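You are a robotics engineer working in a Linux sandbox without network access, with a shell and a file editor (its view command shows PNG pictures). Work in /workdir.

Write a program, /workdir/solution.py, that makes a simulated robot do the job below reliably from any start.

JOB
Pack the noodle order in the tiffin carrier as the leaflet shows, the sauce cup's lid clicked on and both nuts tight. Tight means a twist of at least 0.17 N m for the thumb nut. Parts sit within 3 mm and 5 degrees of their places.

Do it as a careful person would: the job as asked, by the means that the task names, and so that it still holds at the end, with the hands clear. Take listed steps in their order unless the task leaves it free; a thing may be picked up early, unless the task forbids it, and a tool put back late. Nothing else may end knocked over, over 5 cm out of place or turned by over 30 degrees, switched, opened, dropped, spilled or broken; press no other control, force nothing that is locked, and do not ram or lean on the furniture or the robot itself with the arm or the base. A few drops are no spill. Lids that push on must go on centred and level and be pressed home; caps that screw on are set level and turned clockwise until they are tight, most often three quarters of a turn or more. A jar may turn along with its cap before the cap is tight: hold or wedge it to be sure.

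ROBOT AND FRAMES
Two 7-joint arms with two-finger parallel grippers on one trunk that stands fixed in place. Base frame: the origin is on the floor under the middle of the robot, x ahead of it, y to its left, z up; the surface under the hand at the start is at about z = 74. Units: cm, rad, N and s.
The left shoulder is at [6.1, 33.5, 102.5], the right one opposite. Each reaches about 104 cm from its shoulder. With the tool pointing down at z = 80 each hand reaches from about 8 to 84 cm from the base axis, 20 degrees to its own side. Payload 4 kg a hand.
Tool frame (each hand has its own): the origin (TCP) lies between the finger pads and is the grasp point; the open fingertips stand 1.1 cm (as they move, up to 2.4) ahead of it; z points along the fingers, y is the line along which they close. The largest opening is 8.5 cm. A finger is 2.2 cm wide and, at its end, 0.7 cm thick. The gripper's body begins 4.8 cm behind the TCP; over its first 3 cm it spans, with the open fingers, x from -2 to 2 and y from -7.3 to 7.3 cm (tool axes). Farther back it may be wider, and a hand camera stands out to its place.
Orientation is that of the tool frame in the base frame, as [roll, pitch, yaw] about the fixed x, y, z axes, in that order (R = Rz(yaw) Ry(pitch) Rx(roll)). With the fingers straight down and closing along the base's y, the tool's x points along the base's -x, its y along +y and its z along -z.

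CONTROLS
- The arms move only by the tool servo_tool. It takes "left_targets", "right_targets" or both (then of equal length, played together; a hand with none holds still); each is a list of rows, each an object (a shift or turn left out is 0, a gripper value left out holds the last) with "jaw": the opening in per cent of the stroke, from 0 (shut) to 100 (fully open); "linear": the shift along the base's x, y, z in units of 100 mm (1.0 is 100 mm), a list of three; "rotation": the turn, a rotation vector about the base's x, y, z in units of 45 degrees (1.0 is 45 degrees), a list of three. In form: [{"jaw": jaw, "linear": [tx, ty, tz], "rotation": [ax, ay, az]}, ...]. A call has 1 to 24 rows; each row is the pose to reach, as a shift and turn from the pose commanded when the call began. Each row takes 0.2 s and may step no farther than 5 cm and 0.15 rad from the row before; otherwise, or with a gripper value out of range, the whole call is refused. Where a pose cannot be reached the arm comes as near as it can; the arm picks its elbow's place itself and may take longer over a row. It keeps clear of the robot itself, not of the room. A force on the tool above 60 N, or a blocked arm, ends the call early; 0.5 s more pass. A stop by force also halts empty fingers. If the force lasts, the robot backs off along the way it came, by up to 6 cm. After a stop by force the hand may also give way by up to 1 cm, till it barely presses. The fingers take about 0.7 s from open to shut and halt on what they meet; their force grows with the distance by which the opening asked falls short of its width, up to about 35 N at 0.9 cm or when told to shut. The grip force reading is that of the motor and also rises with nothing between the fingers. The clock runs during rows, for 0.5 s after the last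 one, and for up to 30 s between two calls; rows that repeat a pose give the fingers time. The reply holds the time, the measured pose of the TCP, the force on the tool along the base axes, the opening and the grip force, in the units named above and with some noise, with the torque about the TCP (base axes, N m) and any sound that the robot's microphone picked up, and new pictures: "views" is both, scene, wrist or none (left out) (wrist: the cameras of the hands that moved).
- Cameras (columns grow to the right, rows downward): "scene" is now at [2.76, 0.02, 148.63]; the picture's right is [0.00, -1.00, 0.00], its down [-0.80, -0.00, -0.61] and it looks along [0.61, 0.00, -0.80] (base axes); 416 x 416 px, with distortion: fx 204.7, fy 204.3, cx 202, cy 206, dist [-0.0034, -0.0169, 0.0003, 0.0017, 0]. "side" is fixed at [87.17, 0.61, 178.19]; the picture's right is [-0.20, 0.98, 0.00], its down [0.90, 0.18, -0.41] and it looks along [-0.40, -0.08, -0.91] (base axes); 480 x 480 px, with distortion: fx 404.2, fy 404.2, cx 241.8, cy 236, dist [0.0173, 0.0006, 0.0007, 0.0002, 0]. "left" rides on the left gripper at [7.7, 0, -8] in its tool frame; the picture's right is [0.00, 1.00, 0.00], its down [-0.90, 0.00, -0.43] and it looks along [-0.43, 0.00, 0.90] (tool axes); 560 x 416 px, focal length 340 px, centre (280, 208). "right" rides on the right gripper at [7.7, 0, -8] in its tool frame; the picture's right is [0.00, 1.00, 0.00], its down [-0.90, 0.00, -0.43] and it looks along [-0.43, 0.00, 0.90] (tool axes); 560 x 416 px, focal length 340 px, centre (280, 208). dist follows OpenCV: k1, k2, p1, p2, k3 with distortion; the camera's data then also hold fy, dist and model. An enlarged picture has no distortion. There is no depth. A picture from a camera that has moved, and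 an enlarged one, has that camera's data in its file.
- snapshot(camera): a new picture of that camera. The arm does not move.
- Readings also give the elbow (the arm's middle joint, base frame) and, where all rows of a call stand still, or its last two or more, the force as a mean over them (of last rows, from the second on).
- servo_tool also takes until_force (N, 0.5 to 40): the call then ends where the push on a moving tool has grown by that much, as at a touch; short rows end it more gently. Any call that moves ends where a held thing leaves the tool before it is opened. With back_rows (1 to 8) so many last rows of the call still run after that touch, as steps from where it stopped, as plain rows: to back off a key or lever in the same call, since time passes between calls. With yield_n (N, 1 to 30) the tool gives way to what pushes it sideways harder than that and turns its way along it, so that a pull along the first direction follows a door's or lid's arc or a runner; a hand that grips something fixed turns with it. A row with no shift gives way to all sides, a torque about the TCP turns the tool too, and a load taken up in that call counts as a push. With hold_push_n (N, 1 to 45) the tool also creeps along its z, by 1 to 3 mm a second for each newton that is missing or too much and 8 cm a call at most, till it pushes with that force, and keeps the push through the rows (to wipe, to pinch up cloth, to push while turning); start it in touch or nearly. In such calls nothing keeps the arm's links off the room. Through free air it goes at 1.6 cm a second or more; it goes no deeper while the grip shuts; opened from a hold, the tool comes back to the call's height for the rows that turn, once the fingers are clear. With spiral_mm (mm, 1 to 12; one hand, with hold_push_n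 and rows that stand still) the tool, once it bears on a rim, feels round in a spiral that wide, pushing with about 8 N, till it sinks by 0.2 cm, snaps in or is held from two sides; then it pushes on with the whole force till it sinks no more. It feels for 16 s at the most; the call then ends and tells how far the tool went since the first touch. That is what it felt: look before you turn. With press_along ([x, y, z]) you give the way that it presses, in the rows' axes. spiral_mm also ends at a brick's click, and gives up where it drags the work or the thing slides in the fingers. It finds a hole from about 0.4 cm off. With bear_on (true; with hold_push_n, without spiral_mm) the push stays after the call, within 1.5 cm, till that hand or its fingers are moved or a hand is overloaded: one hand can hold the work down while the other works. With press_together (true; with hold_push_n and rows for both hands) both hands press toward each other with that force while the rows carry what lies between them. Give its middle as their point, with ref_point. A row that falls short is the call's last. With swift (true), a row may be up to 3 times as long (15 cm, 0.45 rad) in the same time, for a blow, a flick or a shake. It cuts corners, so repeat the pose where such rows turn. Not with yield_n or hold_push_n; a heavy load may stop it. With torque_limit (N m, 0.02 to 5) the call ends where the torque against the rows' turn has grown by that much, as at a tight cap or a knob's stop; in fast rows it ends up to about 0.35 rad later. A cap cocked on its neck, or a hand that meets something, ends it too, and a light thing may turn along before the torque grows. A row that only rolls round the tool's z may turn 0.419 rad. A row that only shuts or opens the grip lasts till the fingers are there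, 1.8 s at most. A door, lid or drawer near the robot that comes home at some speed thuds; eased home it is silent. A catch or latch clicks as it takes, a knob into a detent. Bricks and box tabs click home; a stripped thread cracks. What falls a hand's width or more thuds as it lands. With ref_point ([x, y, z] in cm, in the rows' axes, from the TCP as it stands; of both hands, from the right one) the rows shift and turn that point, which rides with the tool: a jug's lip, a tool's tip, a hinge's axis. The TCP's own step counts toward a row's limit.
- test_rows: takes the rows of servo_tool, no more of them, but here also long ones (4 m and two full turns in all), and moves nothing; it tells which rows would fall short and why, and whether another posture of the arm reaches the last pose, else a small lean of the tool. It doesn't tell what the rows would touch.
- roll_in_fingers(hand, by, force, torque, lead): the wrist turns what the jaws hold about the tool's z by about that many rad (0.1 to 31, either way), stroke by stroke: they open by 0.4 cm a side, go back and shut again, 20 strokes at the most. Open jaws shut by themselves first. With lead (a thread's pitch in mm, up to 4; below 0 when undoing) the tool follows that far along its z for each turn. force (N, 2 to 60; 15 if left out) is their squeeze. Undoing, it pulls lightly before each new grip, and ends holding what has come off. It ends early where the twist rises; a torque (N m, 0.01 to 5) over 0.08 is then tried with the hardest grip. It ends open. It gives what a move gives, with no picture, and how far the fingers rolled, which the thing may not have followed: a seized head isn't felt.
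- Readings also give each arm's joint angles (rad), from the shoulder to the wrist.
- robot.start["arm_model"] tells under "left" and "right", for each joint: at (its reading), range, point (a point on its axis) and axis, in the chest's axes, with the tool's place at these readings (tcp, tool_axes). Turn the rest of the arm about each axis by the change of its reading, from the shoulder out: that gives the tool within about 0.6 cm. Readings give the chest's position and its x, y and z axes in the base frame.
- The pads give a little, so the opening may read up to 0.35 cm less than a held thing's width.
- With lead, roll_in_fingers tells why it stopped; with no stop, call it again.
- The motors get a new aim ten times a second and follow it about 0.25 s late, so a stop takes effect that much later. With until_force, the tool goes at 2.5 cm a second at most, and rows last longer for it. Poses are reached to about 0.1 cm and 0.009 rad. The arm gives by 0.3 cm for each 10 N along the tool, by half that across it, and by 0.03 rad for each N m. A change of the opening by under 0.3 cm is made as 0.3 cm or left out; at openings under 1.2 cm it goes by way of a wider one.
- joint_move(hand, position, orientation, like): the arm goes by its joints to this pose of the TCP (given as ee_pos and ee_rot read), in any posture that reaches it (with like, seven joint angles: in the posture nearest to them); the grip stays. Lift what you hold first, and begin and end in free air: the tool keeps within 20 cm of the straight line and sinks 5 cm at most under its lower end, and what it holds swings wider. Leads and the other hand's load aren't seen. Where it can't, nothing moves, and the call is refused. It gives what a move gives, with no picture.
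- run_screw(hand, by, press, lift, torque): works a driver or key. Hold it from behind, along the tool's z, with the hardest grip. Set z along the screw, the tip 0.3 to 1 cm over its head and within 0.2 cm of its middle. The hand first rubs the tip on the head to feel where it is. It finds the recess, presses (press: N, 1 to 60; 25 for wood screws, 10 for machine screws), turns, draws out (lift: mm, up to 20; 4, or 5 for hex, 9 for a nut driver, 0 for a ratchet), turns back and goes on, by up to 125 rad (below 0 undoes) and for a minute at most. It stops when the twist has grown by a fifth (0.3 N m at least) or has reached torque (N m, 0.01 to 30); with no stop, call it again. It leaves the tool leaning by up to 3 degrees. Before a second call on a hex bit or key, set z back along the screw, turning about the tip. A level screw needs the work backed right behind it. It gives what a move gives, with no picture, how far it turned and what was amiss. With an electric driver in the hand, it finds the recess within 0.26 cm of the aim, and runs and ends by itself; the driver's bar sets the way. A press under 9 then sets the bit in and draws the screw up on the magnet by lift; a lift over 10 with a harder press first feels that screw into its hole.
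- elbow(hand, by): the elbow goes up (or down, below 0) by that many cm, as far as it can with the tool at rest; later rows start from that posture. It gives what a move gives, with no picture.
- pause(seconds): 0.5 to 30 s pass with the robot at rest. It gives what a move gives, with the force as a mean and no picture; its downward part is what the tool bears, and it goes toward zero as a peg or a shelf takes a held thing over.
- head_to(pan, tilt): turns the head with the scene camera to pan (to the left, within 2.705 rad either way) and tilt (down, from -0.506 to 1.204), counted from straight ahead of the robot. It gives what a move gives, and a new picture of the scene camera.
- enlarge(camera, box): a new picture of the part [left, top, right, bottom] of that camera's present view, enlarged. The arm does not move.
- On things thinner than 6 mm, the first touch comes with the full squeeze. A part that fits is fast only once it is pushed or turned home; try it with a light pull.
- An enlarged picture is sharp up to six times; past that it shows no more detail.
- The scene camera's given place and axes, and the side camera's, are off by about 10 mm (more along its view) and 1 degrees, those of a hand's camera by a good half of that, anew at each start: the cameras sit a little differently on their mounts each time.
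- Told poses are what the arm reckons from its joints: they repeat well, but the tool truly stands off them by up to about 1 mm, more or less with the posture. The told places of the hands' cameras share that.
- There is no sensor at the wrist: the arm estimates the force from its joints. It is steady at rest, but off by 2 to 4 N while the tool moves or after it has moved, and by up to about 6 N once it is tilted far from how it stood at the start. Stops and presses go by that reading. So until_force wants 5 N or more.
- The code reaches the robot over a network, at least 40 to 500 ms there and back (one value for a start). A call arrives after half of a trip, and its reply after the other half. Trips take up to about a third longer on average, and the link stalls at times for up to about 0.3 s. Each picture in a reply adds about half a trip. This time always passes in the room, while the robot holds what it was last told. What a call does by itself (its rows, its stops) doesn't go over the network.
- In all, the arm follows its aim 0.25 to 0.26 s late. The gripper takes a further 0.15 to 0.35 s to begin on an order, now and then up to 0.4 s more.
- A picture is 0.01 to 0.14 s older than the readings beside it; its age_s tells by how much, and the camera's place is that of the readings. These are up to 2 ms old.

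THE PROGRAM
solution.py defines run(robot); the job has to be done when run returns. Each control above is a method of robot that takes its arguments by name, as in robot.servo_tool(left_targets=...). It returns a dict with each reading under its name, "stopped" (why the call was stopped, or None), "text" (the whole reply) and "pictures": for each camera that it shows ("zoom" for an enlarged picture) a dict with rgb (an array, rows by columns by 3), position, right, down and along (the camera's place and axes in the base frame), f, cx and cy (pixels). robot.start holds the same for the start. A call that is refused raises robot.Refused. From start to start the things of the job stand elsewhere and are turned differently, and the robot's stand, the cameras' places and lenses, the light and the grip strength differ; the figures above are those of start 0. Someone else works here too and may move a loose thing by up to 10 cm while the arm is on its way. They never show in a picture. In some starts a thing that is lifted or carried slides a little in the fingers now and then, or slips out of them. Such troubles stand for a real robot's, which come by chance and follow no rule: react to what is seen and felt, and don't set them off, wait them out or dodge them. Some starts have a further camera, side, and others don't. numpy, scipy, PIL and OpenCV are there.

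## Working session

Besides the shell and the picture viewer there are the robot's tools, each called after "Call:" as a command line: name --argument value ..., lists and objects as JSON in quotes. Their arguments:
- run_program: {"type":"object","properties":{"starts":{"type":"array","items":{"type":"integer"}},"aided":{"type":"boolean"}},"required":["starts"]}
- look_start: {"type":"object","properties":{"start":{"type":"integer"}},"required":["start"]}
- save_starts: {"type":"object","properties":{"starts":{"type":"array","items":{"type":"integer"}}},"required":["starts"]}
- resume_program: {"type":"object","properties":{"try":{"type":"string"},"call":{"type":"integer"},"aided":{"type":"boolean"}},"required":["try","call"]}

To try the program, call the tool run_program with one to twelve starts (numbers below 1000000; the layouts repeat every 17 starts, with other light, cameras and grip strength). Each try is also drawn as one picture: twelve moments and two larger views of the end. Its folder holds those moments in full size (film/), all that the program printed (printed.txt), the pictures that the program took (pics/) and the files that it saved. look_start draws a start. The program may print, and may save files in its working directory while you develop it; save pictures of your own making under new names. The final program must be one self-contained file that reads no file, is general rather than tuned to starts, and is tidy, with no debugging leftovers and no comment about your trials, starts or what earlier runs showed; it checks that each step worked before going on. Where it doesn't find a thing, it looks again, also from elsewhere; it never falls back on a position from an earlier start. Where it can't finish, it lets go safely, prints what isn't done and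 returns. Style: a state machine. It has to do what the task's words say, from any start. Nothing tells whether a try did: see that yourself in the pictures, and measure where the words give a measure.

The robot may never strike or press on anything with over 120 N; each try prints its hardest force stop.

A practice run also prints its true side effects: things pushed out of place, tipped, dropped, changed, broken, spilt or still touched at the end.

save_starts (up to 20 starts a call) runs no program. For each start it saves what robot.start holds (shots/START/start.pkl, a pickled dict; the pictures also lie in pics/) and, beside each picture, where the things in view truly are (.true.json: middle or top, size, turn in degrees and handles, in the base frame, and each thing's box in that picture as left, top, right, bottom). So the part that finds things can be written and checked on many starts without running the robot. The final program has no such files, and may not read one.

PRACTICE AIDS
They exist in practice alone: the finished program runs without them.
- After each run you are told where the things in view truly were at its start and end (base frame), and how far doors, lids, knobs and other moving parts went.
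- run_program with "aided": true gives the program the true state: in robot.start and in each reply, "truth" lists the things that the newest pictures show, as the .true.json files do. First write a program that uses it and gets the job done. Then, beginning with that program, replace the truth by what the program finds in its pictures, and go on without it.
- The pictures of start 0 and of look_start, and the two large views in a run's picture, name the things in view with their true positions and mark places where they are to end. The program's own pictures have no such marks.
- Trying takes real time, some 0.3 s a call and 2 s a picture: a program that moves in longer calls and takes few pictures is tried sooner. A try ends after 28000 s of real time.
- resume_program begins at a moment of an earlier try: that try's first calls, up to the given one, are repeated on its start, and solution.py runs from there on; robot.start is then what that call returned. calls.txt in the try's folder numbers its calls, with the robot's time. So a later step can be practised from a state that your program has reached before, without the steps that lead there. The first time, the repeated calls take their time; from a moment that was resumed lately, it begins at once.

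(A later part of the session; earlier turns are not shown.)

```bash
cd /workdir; cat dev/src/70_job.py
```

```text
# ---------------------------------------------------------------- the job

class State(enum.Enum):
    START = 'start'
    SURVEY = 'survey'
    CHOOSE = 'choose'
    FIND = 'find'
    CALIBRATE = 'calibrate'
    PLAN = 'plan_step'
    SIGHT = 'sight'
    TAKE = 'take'
    SET_DOWN = 'set_down'
    THREAD = 'thread'
    SET_IN = 'set_in'
    SET_ON = 'set_on'
    PRESS = 'press'
    CHECK = 'check'
    CORRECT = 'correct'
    TIGHTEN = 'tighten'
    RECOVER = 'recover'
    FINISH = 'finish'
    END = 'end'


class Lost(Setback):
    """A part is not where it was last seen."""

    def __init__(self, part):
        super().__init__('the %s is not where it was' % part.name)
        self.part = part


class Step:
    """A part goes on in some way, centred on its base or on the rod of one side, to lie at the height of its seat."""

    def __init__(self, text, part, way, base, seat, side=0, drop=0.0):
        self.text, self.part, self.way, self.base = text, part, way, base
        self.seat, self.side, self.drop = TABLE + seat, side, drop
        self.done, self.rounds = False, 0
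        self.looks = 0           # how often the part may yet be looked for in its place
        self.failures = []       # the arms and poses with which this step has gone wrong
        self.flaw = None         # what is amiss with it and can't be helped


def leaflet_steps(scene):
    frame, (green, yellow, red) = scene.frame, scene.tins
    first, second, third = BASE_TOP + TIN_PITCH * np.arange(3)
    return [Step('stand the frame within reach', frame, State.SET_DOWN, frame, 0),
            Step('green tin on the rods', green, State.THREAD, frame, first),
            Step('skewer in the green tin', scene.skewer, State.SET_IN, green, first + TIN_FLOOR, drop=0.52),
            Step('yellow tin on the rods', yellow, State.THREAD, frame, second),
            Step('noodle nest in the yellow tin', scene.nest, State.SET_IN, yellow, second + TIN_FLOOR),
            Step('red tin on the rods', red, State.THREAD, frame, third),
            Step('sauce cup in the red tin', scene.cup, State.SET_IN, red, third + TIN_FLOOR),
            Step('cup lid on the cup', scene.cap, State.SET_IN, scene.cup, third + TIN_FLOOR + 2.2),
            Step('cup lid clicked on', scene.cap, State.PRESS, red, third + TIN_FLOOR + 2.1),
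            Step('tiffin lid on the red tin', scene.lid, State.SET_IN, red, LID_SEAT),
            Step('handle on the rods', scene.handle, State.THREAD, frame, HANDLE_SEAT),
            Step('nut on the left rod', scene.nuts[0], State.SET_ON, frame, NUT_START, 1),
            Step('nut on the right rod', scene.nuts[1], State.SET_ON, frame, NUT_START, -1),
            Step('left nut tight', scene.nuts[0], State.TIGHTEN, frame, NUT_SEAT, 1),
            Step('right nut tight', scene.nuts[1], State.TIGHTEN, frame, NUT_SEAT, -1)]


HIGH = TABLE + 32        # the height of the TCP at which the hands clear everything on the table
SURVEY = {'left': ((40, 38, -45), (63, 38, -35), (58, 14, -40), (38, 14, -55)),
          'right': ((40, -46, 45), (65, -46, 30), (62, -22, 45), (38, -22, 55))}
DITHER = [vec(0, 0, 0)] * 2 + [0.14 * heading(angle) for angle in np.radians((90, 270, 0, 180))]
TIGHT = 0.25             # the torque, in N m, that a nut has to stand
NUT_GRIP = NUT_SEAT + 0.4        # the height of the fingertips on a nut
SWING = 0.8              # how far the fingers turn to either side on a nut, clear of the handle's grip
FREE_RUN, LONGEST_RUN = 4.9 * TURN, 8 * TURN         # how far a nut turns before it can bear, and at the most
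LEAD = 0.7 * TURN        # how far one nut may get ahead of the other without tipping the tins
ROUNDS = 12              # how often a step is begun before it is given up


def over_nut(place, tips, yaw=0.0):
    """The pose of a hand upright over a nut, with its fingertips so high above the table."""
    return tool_pose(vec(*place[:2], TABLE + tips + tips_ahead(HOLDS[NUT].width)), yaw)


class Job:
    """The state machine. Each state is a method that gives the next state."""

    def __init__(self, robot):
        self.arms = [Arm(robot, 'left'), Arm(robot, 'right')]
        self.scene = Scene()
        self.steps = leaflet_steps(self.scene)
        self.step = self.plan = None
        self.held = None         # the pose of the planned part in the tool's axes, while it is in the hand
        self.lost = []           # the parts that have to be looked for
        self.misses = []
        self.survey_views = []

    def run(self):
        state, setbacks, bumps = State.START, 0, 0
        while state is not State.END:
            _TAG[0] = state.name + ' ' + (self.step.part.name if self.step else '')  #D
            dbg('==', _TAG[0])  #D
            try:
                state = getattr(self, state.value)()
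                if state is State.CHOOSE:
                    setbacks = 0
            except Setback as setback:
                print('%s: %s' % (state.name, setback))
                dbg('SETBACK', setback)  #D
                self.note(setback)
                setbacks, bumps = setbacks + 1, bumps + isinstance(setback, Bump)
                state = State.RECOVER if setbacks < 5 and bumps < 4 else State.FINISH

    def note(self, setback):
        """Keeps in mind what has to be done otherwise after this setback."""
        plan = self.plan
        if plan and plan.part is self.step.part:
            self.step.failures += [(plan.arm, pose @ plan.grip.pose) for pose in (plan.start, plan.target)]
        if isinstance(setback, Lost):
            self.lose(setback.part)
        if isinstance(setback, Bump):
            self.lose(*(part for part in self.scene.parts if not part.packed))

    def lose(self, *parts):
        self.lost += [part for part in parts if part not in self.lost]

    # ---- getting about

    def other(self, arm):
        return self.arms[1 - self.arms.index(arm)]

    def travel(self, arm, goal, jaw=None, floor=ENTRY):
        load = self.plan.part if self.held is not None and arm is self.plan.arm else None
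        body = Body(max(arm.opening, jaw or 0), load and load.shape, self.held)
        arm.follow(route(arm, goal, body, self.scene.points(load), floor), jaw)
        arm.raise_elbow()

    def park(self, arm, floor=ENTRY):
        spot = tool_pose((40, arm.sign * 42, HIGH), -arm.sign * rad(45))
        if norm(arm.pose.p - spot.p) > 3:
            kept = tool_pose(spot.p, yaw_and_lean(arm.pose)[0])
            handy = arm.margin(kept) > 3 and abs(arm.wound_yaw(kept) - arm.yaw_now()) < 1
            self.travel(arm, kept if handy else spot, floor=floor)
        arm.untangle()

    def go(self, arm, goal, jaw=None, floor=ENTRY):
        """Takes an arm to the goal, the other one out of its way."""
        self.park(self.other(arm))
        self.travel(arm, goal, jaw, floor)

    def clear_hands(self):
        """Opens both hands a little, and only then takes them away."""
        for arm in self.arms:
            if arm.opening < STROKE - 1 and arm.pose.p[2] < HIGH - 1:
                arm.grip(max(arm.opening + 0.9, HOLDS[self.step.part.shape].narrow if self.step else 0))
        for arm in self.arms:
            self.park(arm)

    def circle(self, arm, target, distances):
        """Takes the camera to one viewpoint after another, each on a new side of the target."""
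        sides = []

        def merit(option):
            pose, awkwardness = option
            return 3 * min([abs(wrap(pose.yaw - yaw)) for yaw in sides] + [1.2]) - awkwardness
        for distance in distances:
            options = viewpoints(arm, target, distance, self.scene.points())
            if options:
                self.go(arm, max(options, key=merit)[0], STROKE)
                sides.append(arm.pose.yaw)
                yield

    def place(self):
        """Where the present step's part belongs."""
        step, frame = self.step, self.scene.frame.pose
        middle = frame((self.scene.rod(step.side) * ROD_X, 0, 0)) if step.side else step.base.pose.p
        return upright(middle, frame.yaw).at_height(step.seat)

    def aim(self):
        """The planned pose of the part at its place, as that was last seen."""
        place, planned = self.place(), self.plan.target
        yaw = planned.yaw if self.plan.part.shape.round else planned.yaw + wrap(place.yaw - planned.yaw, math.pi)
        return upright(place.p, yaw)

    def load(self):
        return self.plan.arm.pose @ self.held

    # ---- looking

    def match(self, shape, pose, slack, *views, frame=None):
        """Finds a thing of this shape near the pose in close views, or gives None."""
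        jobs, best, least = shape.jobs(views), None, 0.45
        middle = NEST_TOP / 2 * UP
        if shape is NEST and slack[2]:       # it may lie aslant, but only its middle counts
            slack, frame = vec(*slack[:3], 0.15, 0.15, 0), Pose(pose(middle), (frame or pose).R)
        for leeway in (vec(*slack), 3 * vec(*slack)):
            blurs = np.geomspace(max(0.15, 0.4 * leeway[0]), 0.08, 5)
            found = search(jobs, pose, leeway, blurs, frame or pose)[0]
            found, share = fit(jobs, found, leeway, (0.15, 0.1, 0.06, 0.04), frame or found)
            dbg('   match %.2f' % share, found, 'moved', found.p - pose.p, np.degrees(rotvec_of(found.R @ pose.R.T)))  #D
            if share > least:
                best, least = found, share + 0.1
            if least > 0.85:
                break
        return pose.moved(best(middle) - pose(middle)) if best and shape is NEST else best

    def sight_carrier(self, arm):
        scene = self.scene
        pose = self.match(scene.carrier_shape(), scene.frame.pose, (0.4, 0.4, 0, 0, 0, 0.04), arm.snapshot())
        _truth(scene.frame, scene.frame.pose.up(9))  #D
        if pose is None:
            raise Lost(scene.frame)
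        scene.move_carrier(pose)

    def sight_tips(self, arm, sides):
        frame = self.scene.frame.pose
        free = min(1.5, ROD_TOP + TABLE - self.step.seat - 0.1 if self.step.side else 1.5)
        jobs = [(partial(tip_outline, side=s, length=free),
                 arm.zoom(frame([(s * ROD_X, 0, ROD_TOP), (s * ROD_X, 0, ROD_TOP - 2)]), 25)) for s in sides]
        pose, share = fit(jobs, frame, (0.2, 0.2, 0, 0, 0, 0.02 * (len(sides) - 1)), (0.2, 0.15, 0.1, 0.05, 0.03))
        dbg('   tips %.2f' % share, pose, 'moved', pose.p - frame.p, '%.2f' % math.degrees(wrap(pose.yaw - frame.yaw)))  #D
        if share < 0.4:
            raise Lost(self.scene.frame)
        self.scene.move_carrier(pose)

    def sight_nut(self, arm, tips, yaw):
        """Measures the nut before and after the open hand swings about it to this yaw."""
        nut = self.step.part
        first = arm.zoom(nut.points(), 30)
        arm.follow(arm.path([over_nut(nut.pose.p, tips, yaw)]), HOLDS[NUT].narrow)
        pose = self.match(NUT, nut.pose, (0.15, 0.15, 0.06, 0, 0, 0), first, arm.zoom(nut.points(), 30))
        _truth(nut)  #D
        if pose is None:
            raise Lost(self.scene.frame)
        nut.pose = pose

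    def look_down(self, aside=0.0):
        """Holds the open hand over the place as it will hold the part there."""
        arm = self.plan.arm
        pose = self.aim().at_height(ENTRY) @ self.plan.grip.pose
        self.go(arm, max((pose.moved(s * aside * pose.R[:, 1]) for s in SIDES), key=arm.margin), STROKE)

    def inspect_load(self):
        """Looks how the part lies in the hand."""
        plan, before = self.plan, self.load()
        arm, axis = plan.arm, before.R[:, 2]
        along = unit(np.cross(arm.pose.R[:, 1], axis))
        hinge = Pose(before((0, 0, plan.grip.pose.p[2] - 1.6)), np.c_[along, np.cross(axis, along), axis])
        view = arm.zoom(before(plan.part.shape.skin), 35)
        pose = self.match(plan.part.shape, before, plan.hold.play, view, frame=hinge)
        _truth(plan.part, before)  #D
        if pose is None:
            raise Setback('the %s does not lie in the hand as it should' % plan.part.name)
        ray, shift = unit(before.p - view.camera.p), pose.p - before.p
        if plan.part.shape.blend or norm(np.cross(ray, shift)) < 0.1 and norm(shift) < 0.35:
            weights = ray * vec(1, 1, 0.4)   # one view tells little of the distance, and a part mostly slides down
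            pose = pose.moved(-ray * (weights @ shift) / (weights @ ray))
        self.held = arm.pose.inv() @ pose

    def watch_carrier(self):
        """Makes sure, with the part in hand, that the carrier is still where it was sighted."""
        scene, plan = self.scene, self.plan
        view = plan.arm.snapshot().cover(plan.part.shape.hull, self.load())
        jobs = [(scene.carrier_shape().outline, view)]
        if sum(len(trace.points) for trace in traces_of(jobs, scene.frame.pose, 0.1)) > 20:
            pose, share = fit(jobs, scene.frame.pose, (0.2, 0.2, 0, 0, 0, 0.01), (0.25, 0.15, 0.08, 0.05))
            dbg('   guard %.2f' % share, pose.p - scene.frame.pose.p, sum(len(trace.points) for trace in traces_of(jobs, pose, 0.1)))  #D
            if share < 0.25 or norm(pose.p - scene.frame.pose.p) > 0.45:
                raise Lost(scene.frame)

    # ---- handling

    def bring_over(self):
        """Carries the part over its place. Gives the pose in which it is to be let go."""
        plan, aim = self.plan, self.aim().up(self.step.drop)
        self.go(plan.arm, aim.at_height(ENTRY) @ self.held.inv())
        self.inspect_load()
        self.watch_carrier()
        if self.step.drop:
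            aim = aim.up(max(0.0, (aim @ plan.grip.pose).p[2] - (aim @ self.held.inv()).p[2]))
        tool = aim @ self.held.inv()
        askew = norm(rotvec_of(self.held.R @ plan.grip.pose.R))
        dbg('   aim', aim, 'askew %.3f gap %.2f' % (askew, Body(plan.hold.narrow).gap(tool, self.scene.points(plan.part))))  #D
        if askew > 0.25 or Body(plan.hold.narrow).gap(tool, self.scene.points(plan.part)) < 0:
            raise Setback('the %s has slid too far in the fingers' % plan.part.name)
        return aim

    def lower_load(self, aim, height, level=0.0, force=6):
        """Lowers the part to the height, its middle at this level over the aim's. Gives the height that it reaches."""
        arm = self.plan.arm
        arm.lower(arm.pose.p + aim.at_height(height)(level * UP) - self.load()(level * UP), force)
        dbg('   load at', self.load(), 'wanted %.2f' % height)  #D
        return self.load().p[2]

    def unpack(self, part):
        """Notes that all the steps of this part have to be done again."""
        part.packed, part.screwed = False, 0.0
        for step in self.steps:
            step.done = step.done and step.part is not part

    def let_go(self, pose):
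        """Opens the hand round a part that rests at this pose, and lifts it clear."""
        plan = self.plan
        plan.arm.grip(plan.hold.narrow)
        plan.part.pose, self.held = pose, None
        plan.arm.move(plan.arm.pose.up(hover_height(plan.part.shape, plan.grip, plan.hold.narrow)))

    def leave_in_place(self):
< truncated lines 308-390 >
            pose = search(jobs, tin.pose, (0.6, 0.6, 0, 0, 0, 0.07), (0.4, 0.3, 0.2))[0]
            mount, pose = refined_mount(arm.mount, arm.pad_jobs, jobs, pose)
            shares = [support(traces_of([job], pose, 0.05)) for job in jobs]
            dbg('   mount', mount.p - CAMERA.p, 1000 * rotvec_of(mount.R @ CAMERA.R.T), 'change', mount.p - arm.mount.p, 1000 * rotvec_of(mount.R @ arm.mount.R.T), np.array(shares), pose)  #D
            _truth(tin)  #D
            if len(shares) < 2 or min(shares) < 0.45:
                raise Lost(tin)
            arm.mount, arm.calibrated, tin.pose = mount, True, pose
        for arm, view in self.survey_views:
            view.mount = arm.mount
        scene.refine([view for _, view in self.survey_views])
        self.survey_views = []
        return State.CHOOSE

    def plan_step(self):
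        step, scene = self.step, self.scene
        if step.part is scene.frame:
            stations = Stations(self.arms, scene)
            step.done = stations.suits()
            if step.done:
                return State.CHOOSE
            self.plan = stations.plan(step.failures)
        else:
            on_table = step.part.pose.p[2] < TABLE + 1.2
            planner = Planner(self.arms, scene, step.part, step.failures)
            self.plan = planner.pack(self.place().up(step.drop), on_table)
        if self.plan is None:
            print('no way is free to carry the %s' % step.part.name)
            step.rounds += 2
            return State.SURVEY
        dbg('   plan', self.plan.arm.side, 'packs' * self.plan.packs, self.plan.start, '->', self.plan.target, 'lean %.0f' % math.degrees(math.pi - self.plan.grip.pose.tilt), self.plan.opening)  #D
        step.part.pose = self.plan.start
        return State.SIGHT if self.plan.packs else State.TAKE

    def sight(self):
        """Measures the place with the same camera, and from the same side, that will see the part go there."""
        step, arm, scene = self.step, self.plan.arm, self.scene
        self.look_down(5.0 if step.part is scene.handle else 0.0)
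        self.sight_carrier(arm)
        if step.base is scene.frame:
            self.sight_tips(arm, [scene.rod(step.side)] if step.side else SIDES)
        else:
            base = step.base
            pose = self.match(base.shape, base.pose, (0.3, 0.3, 0, 0, 0, 0.01), arm.zoom(base.points(), 20))
            _truth(base)  #D
            if pose is None:
                raise Lost(scene.frame)
            base.pose = pose
        return State.TAKE

    def take(self):
        plan = self.plan
        arm, part, hold = plan.arm, plan.part, plan.hold
        rise = hover_height(part.shape, plan.grip, plan.opening)

        def hover():
            return part.pose @ plan.grip.pose.up(rise)
        self.go(arm, hover(), plan.opening)
        view = arm.zoom(part.points(), 30)
        pose = self.match(part.shape, part.pose, part.shape.slack, view)
        _truth(part)  #D
        if pose is None:
            if any(miss.shape is part.shape and norm(miss.pose.p - part.pose.p) < 1.5 for miss in self.misses):
                self.scene.phantoms.append(Part('', part.shape, part.pose))
            self.misses.append(Part('', part.shape, part.pose))
            raise Lost(part)
        if part.shape.blend:             # a food lies no lower than the table and no higher than the board
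            ray = pose.p - view.camera.p
            pose = pose.moved(ray * (np.clip(pose.p[2], TABLE, TABLE + BOARD_TOP) - pose.p[2]) / ray[2])
        moved = np.linalg.norm(pose(part.shape.skin) - part.points(), axis=1).max()
        part.pose = plan.start = pose
        if moved > 1.2:
            return State.CHOOSE
        arm.move(hover())
        if arm.lower((pose @ plan.grip.pose).p, 8, pose.R[:, 2]) > 0.25:
            raise Lost(part)
        if not hold.close(arm):
            raise Lost(part)
        landing = (pose @ plan.grip.pose).inv()(arm.pose.p)
        self.held, part.packed = plan.grip.pose.inv().moved(-landing * vec(1, 0, 1)), False
        arm.move(arm.pose.up(2), step=1.0)
        if not hold.fits(arm):
            raise Setback('the %s has not come along' % part.name)
        return self.step.way if plan.packs else State.SET_DOWN

    def set_down(self):
        plan = self.plan
        floor = TABLE + 8 if plan.part is self.scene.frame else ENTRY
        self.go(plan.arm, plan.target.up(2) @ self.held.inv(), floor=floor)
        if self.lower_load(plan.target, plan.target.p[2] - 0.3) > plan.target.p[2] + 1.2:
            print('the %s has come down on something' % plan.part.name)
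            self.lose(plan.part)
        self.let_go(plan.target)
        if plan.part is self.scene.frame:
            self.lose(plan.part)
        return State.CHOOSE

    def thread(self):
        """Slips a part's two holes over the rods and lets it down to its seat."""
        plan, aim = self.plan, self.bring_over()
        level = EAR_TOP if plan.part.shape is TIN else BAR_TOP
        holes, flush = [(s * ROD_X, 0, level) for s in SIDES], TABLE + ROD_TOP - level

        def sink(pose, height):
            """Lowers the part. Gives how far it stays short of the height and how far it has slid in the fingers."""
            before = self.held(holes)
            self.lower_load(pose, height, level)
            self.inspect_load()
            dbg('   slid', np.linalg.norm(self.held(holes) - before, axis=1))  #D
            return (self.load()(holes)[:, 2].max() - level - height,
                    np.linalg.norm(self.held(holes) - before, axis=1).max())
        for shift in DITHER:
            poise = aim.moved(shift).at_height(flush + 1.3)
            plan.arm.move(poise @ self.held.inv())
            self.inspect_load()
            if norm(rotvec_of(self.load().R @ poise.R.T)) > 0.01:
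                plan.arm.move(poise @ self.held.inv())
            if max(sink(poise, flush - 0.4)) < 0.3:
                break
        else:
            raise Setback('the %s does not go onto the rods' % plan.part.name)
        above = min(flush - 0.4, aim.p[2] + 1.2)
        self.lower_load(aim.moved(shift / 2), above, level)
        for shift in DITHER:
            if sink(aim.moved(shift / 2), aim.p[2] - 0.15)[0] < 0.45:
                return self.leave_in_place()
            plan.arm.move(aim.at_height(above) @ self.held.inv(), step=0.4)
        raise Setback('the %s is stuck above its seat' % plan.part.name)

    def set_in(self):
        plan, aim = self.plan, self.bring_over()
        plan.arm.sounds.clear()
        plan.arm.move(*(aim.at_height(z) @ self.held.inv() for z in (ENTRY, aim.p[2] + 2.5)), step=3.0)
        if self.lower_load(aim, aim.p[2] - (0 if self.step.drop else 0.15)) > aim.p[2] + 0.45:
            raise Setback('the %s does not go down to its seat' % plan.part.name)
        return self.leave_in_place()

    def press(self):
        """Pushes the cup's lid home with shut fingertips, harder each time, until it clicks."""
        arm, cap = self.plan.arm, self.scene.cap
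        touch = cap.pose @ Grip((0, 0, CAP_TOP), 0).pose
        self.go(arm, touch.at_height(ENTRY + 2.4), 0)
        arm.move(touch.up(0.6), step=3.0)
        for force in (12, 16, 22, 28):
            arm.play([arm.pose.up(-depth) for depth in np.arange(1, 13) * 0.17], until_force=force)
            arm.move(touch.up(0.4))
            if any('snap' in sound or 'click' in sound for sound in arm.sounds):
                self.step.looks = 2
                return State.CHECK
        self.unpack(cap)
        raise Setback('the cup lid does not click')

    def set_on(self):
        """Sets a nut on its rod, down to where the thread begins."""
        aim, tip = self.bring_over(), TABLE + ROD_TOP
        for shift in DITHER[1:]:
            poise = aim.moved(shift).at_height(tip + 0.7)
            self.plan.arm.move(poise @ self.held.inv())
            if self.lower_load(poise, aim.p[2] - 0.05) < tip - 0.25:
                return self.leave_in_place()
        raise Setback('the nut does not go onto its rod')

    def check(self):
        """Looks whether the part lies in its place."""
        step, arm = self.step, self.plan.arm
        part, base, loose = step.part, step.base, step.way in (State.SET_IN, State.PRESS)
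        self.look_down(0.0 if step.looks == 2 else 3.0)
        step.looks -= 1
        if not loose:
            slack = (0.15, 0.15, 0.2, 0.005, 0.02, 0.01)
        else:
            slack = (0.6, 0.6, 0 if part.shape.blend else 0.05, 0, 0, 0 if part.shape.round else 0.1)
        points = self.aim()(part.shape.skin)
        view = arm.zoom(np.vstack([points, base.points()]) if base.shape is TIN else points, 25)
        pose = self.match(part.shape, self.aim(), slack, view)
        _truth(part, self.aim())  #D
        if pose is None:
            if not step.looks:
                self.unpack(part)
                self.lose(part)
            raise Lost(self.scene.frame)
        part.pose, part.packed, step.looks = pose, True, 0
        if base.shape is TIN:
            view.cover(part.shape.hull, pose)
            base.pose = fit([(tin_outline, view)], base.pose, (0.1, 0.1, 0, 0, 0, 0.005), (0.15, 0.08, 0.04))[0]
        error = self.aim().inv() @ pose
        dbg('   ERROR', part.name, error, 'base', base.pose)  #D
        _truth(base, base.pose.up(5))  #D
        if part.shape is not NUT and (abs(error.p[2]) > 0.45 or error.tilt > 0.05):
            self.unpack(part)
            raise Setback('the %s does not lie flat on its seat' % part.name)
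        off = loose * max(norm(error.p[:2]) / 0.3, abs(error.yaw) / rad(5))
        step.flaw = 'it lies off its place' if off > 1 else None
        if off > 0.55 and step.rounds < ROUNDS - 2:
            step.rounds += 2
            return State.CORRECT
        step.done = True
        return State.CHOOSE

    def correct(self):
        """Takes the part again where it lies in its tin, and shifts it to its place."""
        plan, step = self.plan, self.step
        arm, part, points, body = plan.arm, plan.part, self.scene.points(plan.part), Body(plan.hold.narrow)
        inwards = (self.aim().p - part.pose.p) * vec(1, 1, 0)
        options = []
        for spin in ALL_ROUND if part.shape.round else [0.0]:
            for inset in (0.0, 0.7):
                grip = upright((0, 0, step.drop), spin) @ plan.grip.pose
                along = grip.R[:, 0] * np.sign(inwards @ part.pose.R @ grip.R[:, 0])
                tool, goal = (pose @ grip.moved(inset * along) for pose in (part.pose, self.aim()))
                room = min(body.gap(tool, points), body.gap(goal, points))
                if room > -0.1 and min(arm.margin(tool), arm.margin(tool.at_height(arm.pose.p[2]))) > 0.5:
                    options.append((min(room, 0.3) - 0.1 * abs(wrap(spin)) - 0.2 * inset, tool, goal))
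        if not options:
            step.done = True
            return State.CHOOSE
        _, tool, goal = max(options, key=lambda option: option[0])
        self.go(arm, tool.at_height(arm.pose.p[2]), plan.hold.narrow)
        step.looks = 2
        arm.move(tool.up(3), step=3.0)
        if arm.lower(tool.p) < 0.25 and plan.hold.close(arm):
            arm.move(goal.up(0.3 * (not step.drop)), step=0.3)
            arm.lower(goal.p)
        return self.leave_in_place()

    def tighten(self):
        """Screws a nut down. The other hand's open fingers stand round the other nut, so that the carrier can't turn."""
        step, scene, nut = self.step, self.scene, self.step.part
        turner, holder = self.arms[::step.side]
        hold, rod, place = HOLDS[NUT], scene.rod(step.side), self.place().p
        across = max((scene.frame.pose.yaw + flip for flip in EITHER_WAY),
                     key=lambda yaw: min(turner.margin(over_nut(place, 19, yaw + s * SWING)) for s in SIDES))
        self.go(turner, over_nut(place, 20.7, across), STROKE)
        self.sight_carrier(turner)
        nut.pose = self.place().at_height(nut.pose.p[2])
        self.sight_nut(turner, 20.7, across - SWING)
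        fork = scene.frame.pose @ Grip((-rod * ROD_X, 0, NUT_GRIP), hold.narrow, math.pi * (rod < 0), -0.5).pose
        self.travel(holder, fork.up(3), hold.narrow)
        if holder.lower(fork.p) > 0.25 or turner.lower(over_nut(nut.pose.p, NUT_GRIP).p) > 0.25:
            raise Setback('the fingers do not get round the nuts')
        ahead = [other.part.screwed + LEAD for other in self.steps[-2:] if other is not step and not other.done]
        limit, halts = max(FREE_RUN, min(ahead + [LONGEST_RUN])), 0
        while halts < (2 if nut.screwed > FREE_RUN - LEAD else 4) and (halts or nut.screwed < limit):
            self.sight_nut(turner, NUT_GRIP, across + SWING)
            turner.grip(hold.width + 0.4, hold.width, 0, at=over_nut(nut.pose.p, NUT_GRIP, across + SWING))
            if not hold.fits(turner):
                raise Setback('the fingers have missed the nut')
            turn, firm = turner.twist(2 * SWING - 0.05, THREAD_PITCH, TIGHT)
            nut.screwed, halts = nut.screwed + turn, halts + 1 if firm else 0
            dbg('   screwed %.0f' % math.degrees(nut.screwed), halts, '%.3f' % nut.pose.p[2])  #D
        for arm in (turner, holder):
            arm.move(arm.pose.up(2.5))
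        self.park(holder)
        _truth(nut)  #D
        _truth(scene.frame, scene.frame.pose.up(9))  #D
        step.done = bool(halts) or nut.screwed >= LONGEST_RUN
        if nut.pose.p[2] > step.seat + 0.35:
            step.flaw = 'it has not gone down to its seat'
        else:
            step.flaw = 'it could not be felt to hold' if step.done and not halts else None
        return State.CHOOSE

    def recover(self):
        """Puts down what is in the hand, and clears the hands."""
        plan = self.plan
        for arm in self.arms:
            arm.call('pause', seconds=0.5)
        if self.held is not None:
            if plan.hold.fits(plan.arm):
                plan.target = plan.start
                return State.SET_DOWN
            plan.part.pose, self.held = upright(self.load().at_height(TABLE).p), None
            if plan.packs and norm((plan.part.pose.p - self.place().p)[:2]) < 4:
                self.step.looks = 1
            else:
                self.lose(plan.part)
        self.clear_hands()
        return State.CHOOSE

    def finish(self):
        try:
            if self.held is not None:
                self.plan.arm.lower(self.plan.arm.pose.p - (self.load().p[2] - TABLE) * UP)
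                self.held = None
            self.clear_hands()
        except Setback as setback:
            print('The hands may not be clear: %s' % setback)
        _final(self)  #D
        undone = [step.text + (' (%s)' % step.flaw if step.flaw else '') for step in self.steps
                  if step.flaw or not step.done]
        print('Not done: ' + '; '.join(undone) if undone else 'The order is packed and both nuts are tight.')
        return State.END


def run(robot):
    Job(robot).run()
```

```bash
cd /workdir; sed -n 305,395p dev/src/70_job.py; cat dev/src/55_scene.py dev/src/50_find.py
```

```text
        plan.arm.move(plan.arm.pose.up(hover_height(plan.part.shape, plan.grip, plan.hold.narrow)))

    def leave_in_place(self):
        self.step.part.packed, self.step.looks = True, 2
        self.let_go(self.aim())
        return State.CHECK

    # ---- the states

    def start(self):
        for arm in self.arms:
            self.park(arm, HIGH - 2)
        return State.SURVEY

    def survey(self):
        """Looks over the whole table, and once more from other places if something is missing."""
        scene, views = self.scene, []
        loose = [part for part in scene.parts if not part.packed]
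        for arm in self.arms:
            if arm.pad_jobs is None:
                arm.measure_pads()
        for shift, swing in ((vec(0, 0, 0), 0), (vec(-5, 5, 0), -25), (vec(-2, -5, 0), 25)):
            for arm in self.arms:
                for x, y, yaw in SURVEY[arm.side]:
                    self.go(arm, tool_pose(vec(x, y, HIGH) + shift, rad(yaw + swing)), STROKE)
                    views.append((arm, arm.snapshot()))
            for part in loose:
                if part is not scene.frame:
                    part.pose = None
            missing = scene.recognise(loose, [view for _, view in views])
            if not missing:
                break
            scene.phantoms = []
        self.survey_views = [(arm, view) for arm, view in views if not arm.calibrated]
        self.lost = [scene.frame] if scene.frame in missing else []
        self.steps[0].done = scene.tins[0].packed
        if self.step and (self.lost or self.step.part in missing):
            self.step.rounds += 3
        return State.CHOOSE

    def choose(self):
        """Takes the first open step; of the nuts, the one that lags behind."""
        _dump(self)  #D
        undone = [step for step in self.steps if not step.done]
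        self.step = step = min(undone, key=lambda step: step.part.screwed, default=None)
        if step is None or step.rounds >= ROUNDS:
            return State.FINISH
        step.rounds += 1
        if self.lost or step.part.pose is None or self.scene.frame.pose is None:
            return State.FIND
        if not all(arm.calibrated for arm in self.arms):
            return State.CALIBRATE
        if step.looks:
            return State.CHECK
        return step.way if step.way in (State.PRESS, State.TIGHTEN) else State.PLAN

    def find(self):
        """Looks for a lost part round its last place, else all over the table."""
        scene = self.scene
        if not 0 < len(self.lost) < 3 or any(part.pose is None for part in self.lost):
            return State.SURVEY
        part = scene.frame if scene.frame in self.lost else self.lost[0]
        place = part.pose.at_height(TABLE + part.shape.height / 2).p
        for arm in sorted(self.arms, key=lambda arm: norm(place - arm.shoulder)):
            views = []
            for _ in self.circle(arm, place, (33, 33, 36)):
                views.append(arm.snapshot())
                if len(views) > 1 and not scene.recognise([part], views, place - 14, place + 14):
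                    self.lost.remove(part)
                    self.steps[0].done = scene.tins[0].packed or self.steps[0].done and part is not scene.frame
                    return State.CHOOSE
            if views:
                break
        return State.SURVEY

    def calibrate(self):
        """Settles how each camera sits on its hand, from views of a tin."""
        scene = self.scene
        for arm in self.arms[::-1]:
            tins = [tin for tin in scene.tins if tin.pose is not None]
            if not tins:
                return State.FIND
            if arm.calibrated:
                continue
            tin = min(tins, key=lambda tin: norm(tin.pose.p - arm.shoulder))
            jobs = [(tin_outline, arm.zoom(tin.points(), 20)) for _ in self.circle(arm, tin.pose(5 * UP), (22, 30) * 2)]
            pose = search(jobs, tin.pose, (0.6, 0.6, 0, 0, 0, 0.07), (0.4, 0.3, 0.2))[0]
            mount, pose = refined_mount(arm.mount, arm.pad_jobs, jobs, pose)
            shares = [support(traces_of([job], pose, 0.05)) for job in jobs]
            dbg('   mount', mount.p - CAMERA.p, 1000 * rotvec_of(mount.R @ CAMERA.R.T), 'change', mount.p - arm.mount.p, 1000 * rotvec_of(mount.R @ arm.mount.R.T), np.array(shares), pose)  #D
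            _truth(tin)  #D


# ---------------------------------------------------------------- the table

class Scene:
    """The things on the table, in the order in which they are best told apart."""

    LOW, HIGH = vec(28, -60), vec(97, 52)

    def __init__(self):
        self.lid, self.frame = Part('tiffin lid', LID), Part('frame', FRAME)
        self.tins = [Part(colour + ' tin', TIN) for colour in ('green', 'yellow', 'red')]
        self.leaflet, self.handle = Part('leaflet', LEAFLET), Part('handle', HANDLE)
        self.cup, self.cap = Part('sauce cup', CUP), Part('cup lid', CAP)
        self.nest, self.skewer = Part('noodle nest', NEST), Part('skewer', SKEWER)
        self.nuts = [Part('first nut', NUT), Part('second nut', NUT)]
        self.parts = [self.lid, *self.tins, self.frame, self.leaflet, self.handle, self.cup, self.cap,
                      self.nest, self.skewer, *self.nuts, Part('board', BOARD)]
        self.phantoms = []       # places where a close look has twice shown nothing
        self.covered = np.zeros((0, 2))      # where things have stood, so that there is table

    def known(self, *without):
        return [part for part in self.parts if part.pose is not None and part not in without]

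    def points(self, *without):
        return np.vstack([np.zeros((0, 3))] + [part.points() for part in self.known(*without)])

    def carrier(self):
        return [self.frame] + [part for part in self.parts if part.packed]

    def carrier_shape(self):
        """The frame as it looks with what is packed so far."""
        tins = [tin for tin in self.tins if tin.packed]
        if not tins:
            return FRAME
        height = BASE_TOP + TIN_PITCH * (len(tins) - 1)
        layers = [(partial(rod_outline, side=s, low=height + TIN_TOP, high=ROD_TOP - 0.2, count=12), (0, 0, 0))
                  for s in SIDES] + [(ear_outline, (0, 0, height))]
        if self.handle.packed:
            layers = [(handle_outline, (0, 0, HANDLE_SEAT))]
            layers += [(nut_outline, self.frame.pose.inv()(nut.pose.p)) for nut in self.nuts if nut.packed]
        layers.append((lid_rim_outline, (0, 0, LID_SEAT)) if self.lid.packed else (rim_outline, (0, 0, height)))

        def outline(eye):
            return np.vstack([shifted(layer(eye - place), *place) for layer, place in layers])
        return Shape(outline, FRAME.hull, cue=shifted(TIN.cue, 0, 0, height), yaws=HALF_TURN)

    def carrier_hull(self):
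        """The room that the packed parts fill, in the frame's axes."""
        hull = [puck(TIN_RADIUS, 0, BASE_TOP + TIN_PITCH * sum(tin.packed for tin in self.tins) + 0.4)]
        if self.handle.packed:
            hull += [block((-8, -1.2, HANDLE_SEAT), (8, 1.2, 20)), block((-3.3, -0.8, 20), (3.3, 0.8, 23))]
        return np.array(hull)

    def move_carrier(self, pose):
        """Notes where the frame stands now, and with it all that is packed."""
        old = self.frame.pose or pose
        change = upright(pose.p, old.yaw + wrap(pose.yaw - old.yaw, math.pi)) @ old.inv()
        for part in self.carrier():
            part.pose = change @ (part.pose or pose)

    def rod(self, sign):
        """Which end of the frame's x axis lies to the left (1) or the right (-1)."""
        return 1 if sign * self.frame.pose.R[1, 0] > 0 else -1

    def recognise(self, parts, views, low=LOW, high=HIGH):
        """Finds these loose parts in the views. Gives those that aren't there."""
        missing, loaded = [], self.tins[0].packed
        parts = sorted((part for part in self.parts if part in parts), key=lambda part: loaded and part is not self.frame)
        for shape, group in itertools.groupby(parts, lambda part: part.shape):
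            group = list(group)
            if loaded and shape is not FRAME:
                views = [view.cover(self.carrier_hull(), self.frame.pose) for view in views]
            others = self.known(*group, *(self.carrier() if shape is FRAME else ()))
            others += [phantom for phantom in self.phantoms if phantom.shape is shape]
            if shape is LEAFLET:
                poses = identify(shape, group, views, [], vec(70, -35), vec(110, 30))
            else:
                poses = identify(self.carrier_shape() if shape is FRAME else shape, group, views, others, low, high)
            for part, pose in zip(group, poses):
                if pose is None:
                    missing.append(part)
                elif shape is FRAME:
                    self.move_carrier(pose)
                else:
                    part.pose = pose
                    if shape is not LEAFLET:
                        self.covered = np.vstack([self.covered, part.points()[:, :2]])
        return missing

    def refine(self, views):
        """Sets the loose things where these views show them best."""
        for part in self.known():
            shape = part.shape
            part.pose = search(shape.jobs(views), part.pose, shape.slack,
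                               (0.3, 0.25, 0.2, 0.15), part.pose, shape.patches, 120)[0]

    def rooms(self, part, poses):
        """How much room the part would have round it in each of these poses; none where the table may end."""
        taken = cKDTree(np.vstack([other.pose(other.shape.footprint)[:, :2] for other in self.known(part)]))
        sides, inset = ConvexHull(self.covered).equations, min(part.shape.radius, 5.5)
        return [float(taken.query(pose(part.shape.footprint)[:, :2])[0].min())
                if (sides @ vec(*pose.p[:2], 1)).max() < -inset else 0.0 for pose in poses]


# ---------------------------------------------------------------- finding things

CONVINCING = 0.3         # the least evidence on which a thing counts as seen


def worth_trying(shape, views, cells):
    """At which of these places on the table the views show the shape's ring, or the colour of its middle."""
    if shape.cue is not None:
        jobs = [(lambda eye: shape.cue, view) for view in views]
        score = evidence(jobs, upright((0, 0, 0)), np.c_[cells, 0 * cells], 0.4)
        return score > max(0.15, 0.4 * score.max())
    spots, colour = shape.patches[0]
    likeness, shown = sum(view.likeness(colour, view.project(cells + spots.mean(0))[None])[:, 0] for view in views)
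    return likeness > 0.3 * shown + 0.1


def candidates(shape, views, low, high, count):
    """The poses between two corners of the table in which the views bear the shape out best, with their evidence."""
    spacing = max(0.6, shape.radius / 12)
    xs, ys = (np.arange(a, b, spacing) for a, b in zip(low[:2], high[:2]))
    cells = np.array([(x, y, TABLE + (BOARD_TOP / 2 if shape.blend else 0)) for x in xs for y in ys])
    kept = np.ones(len(cells), bool) if shape is LEAFLET else worth_trying(shape, views, cells)
    if not kept.any():
        return []
    sketch = shape.outline(vec(0.1, 0.1, 60))
    sketch = sketch[::math.ceil(len(sketch) / 45)]
    jobs, steps = shape.jobs(views), np.c_[cells, 0 * cells][kept]
    sketches, scores = [(lambda eye: sketch, view) for _, view in jobs], np.zeros((len(shape.yaws), len(cells)))
    scores[:, kept] = [evidence(sketches, upright((0, 0, 0), yaw), steps, 0.75 * spacing, patches=shape.patches)
                       for yaw in shape.yaws]
    score = scores.max(0).reshape(len(xs), len(ys))
    peaks = np.flatnonzero((score == cv2.dilate(score, np.ones((7, 7)))) & (score > max(0.02, 0.25 * score.max())))
    found = []
    for peak in sorted(peaks, key=lambda k: -score.flat[k])[:count]:
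        pose = upright(cells[peak], shape.yaws[scores[:, peak].argmax()])
        found.append(search(jobs, pose, shape.slack, (0.4, 0.3, 0.25, 0.2), pose, shape.patches, 120))
    for view in views:
        view.maps.clear()
    return sorted(found, key=lambda entry: -entry[1])


def wall_colour(pose, views):
    """The colour of the outer wall of a tin at this pose."""
    votes = {'green': 0.0, 'yellow': 0.0, 'red': 0.0}
    wall = np.vstack([ring((0, 0, z), 5.28, 36)[:, :3] for z in (1.5, 2.5, 3.5)])
    for view in views:
        facing = (unit(pose.inv()(view.camera.p) - wall)[:, :2] * wall[:, :2]).sum(1) / 5.28
        for colour in votes:
            likeness = view.likeness(colour, view.project(pose(wall))[None])[0, 0]
            votes[colour] += float(likeness @ np.maximum(facing - 0.15, 0))
    return max(votes, key=votes.get) if max(votes.values()) > 0.3 else 'unknown'


def overlap(one, other):
    """Whether two parts would stand in each other."""
    if BOARD in (one.shape, other.shape):
        return False
    return any(gap(a.shape.hull, a.pose, b.pose(b.shape.hull[:1, :3])) < 0 or gap(a.shape.hull, a.pose, b.points()) < -0.7
               for a, b in ((one, other), (other, one)))


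def identify(shape, parts, views, others, low, high):
    """For each of these parts of one shape the pose at which the views show it, clear of the others, or None."""
    found, poses = [], []
    for pose, score in candidates(shape, views, low, high, 4 + len(parts)):
        twin = Part('', shape, pose)
        clash = any(overlap(twin, part) for part in others + found)
        dbg('   candidate', parts[0].name, pose, '%.2f' % score, 'clash' * clash)  #D
        if score > CONVINCING and not clash:
            found.append(twin)
    for part in parts:
        matches = [twin for twin in found if shape is not TIN or wall_colour(twin.pose, views) in part.name]
        poses.append(matches[0].pose if matches else None)
        found = [twin for twin in found if twin not in matches[:1]]
    return poses
```

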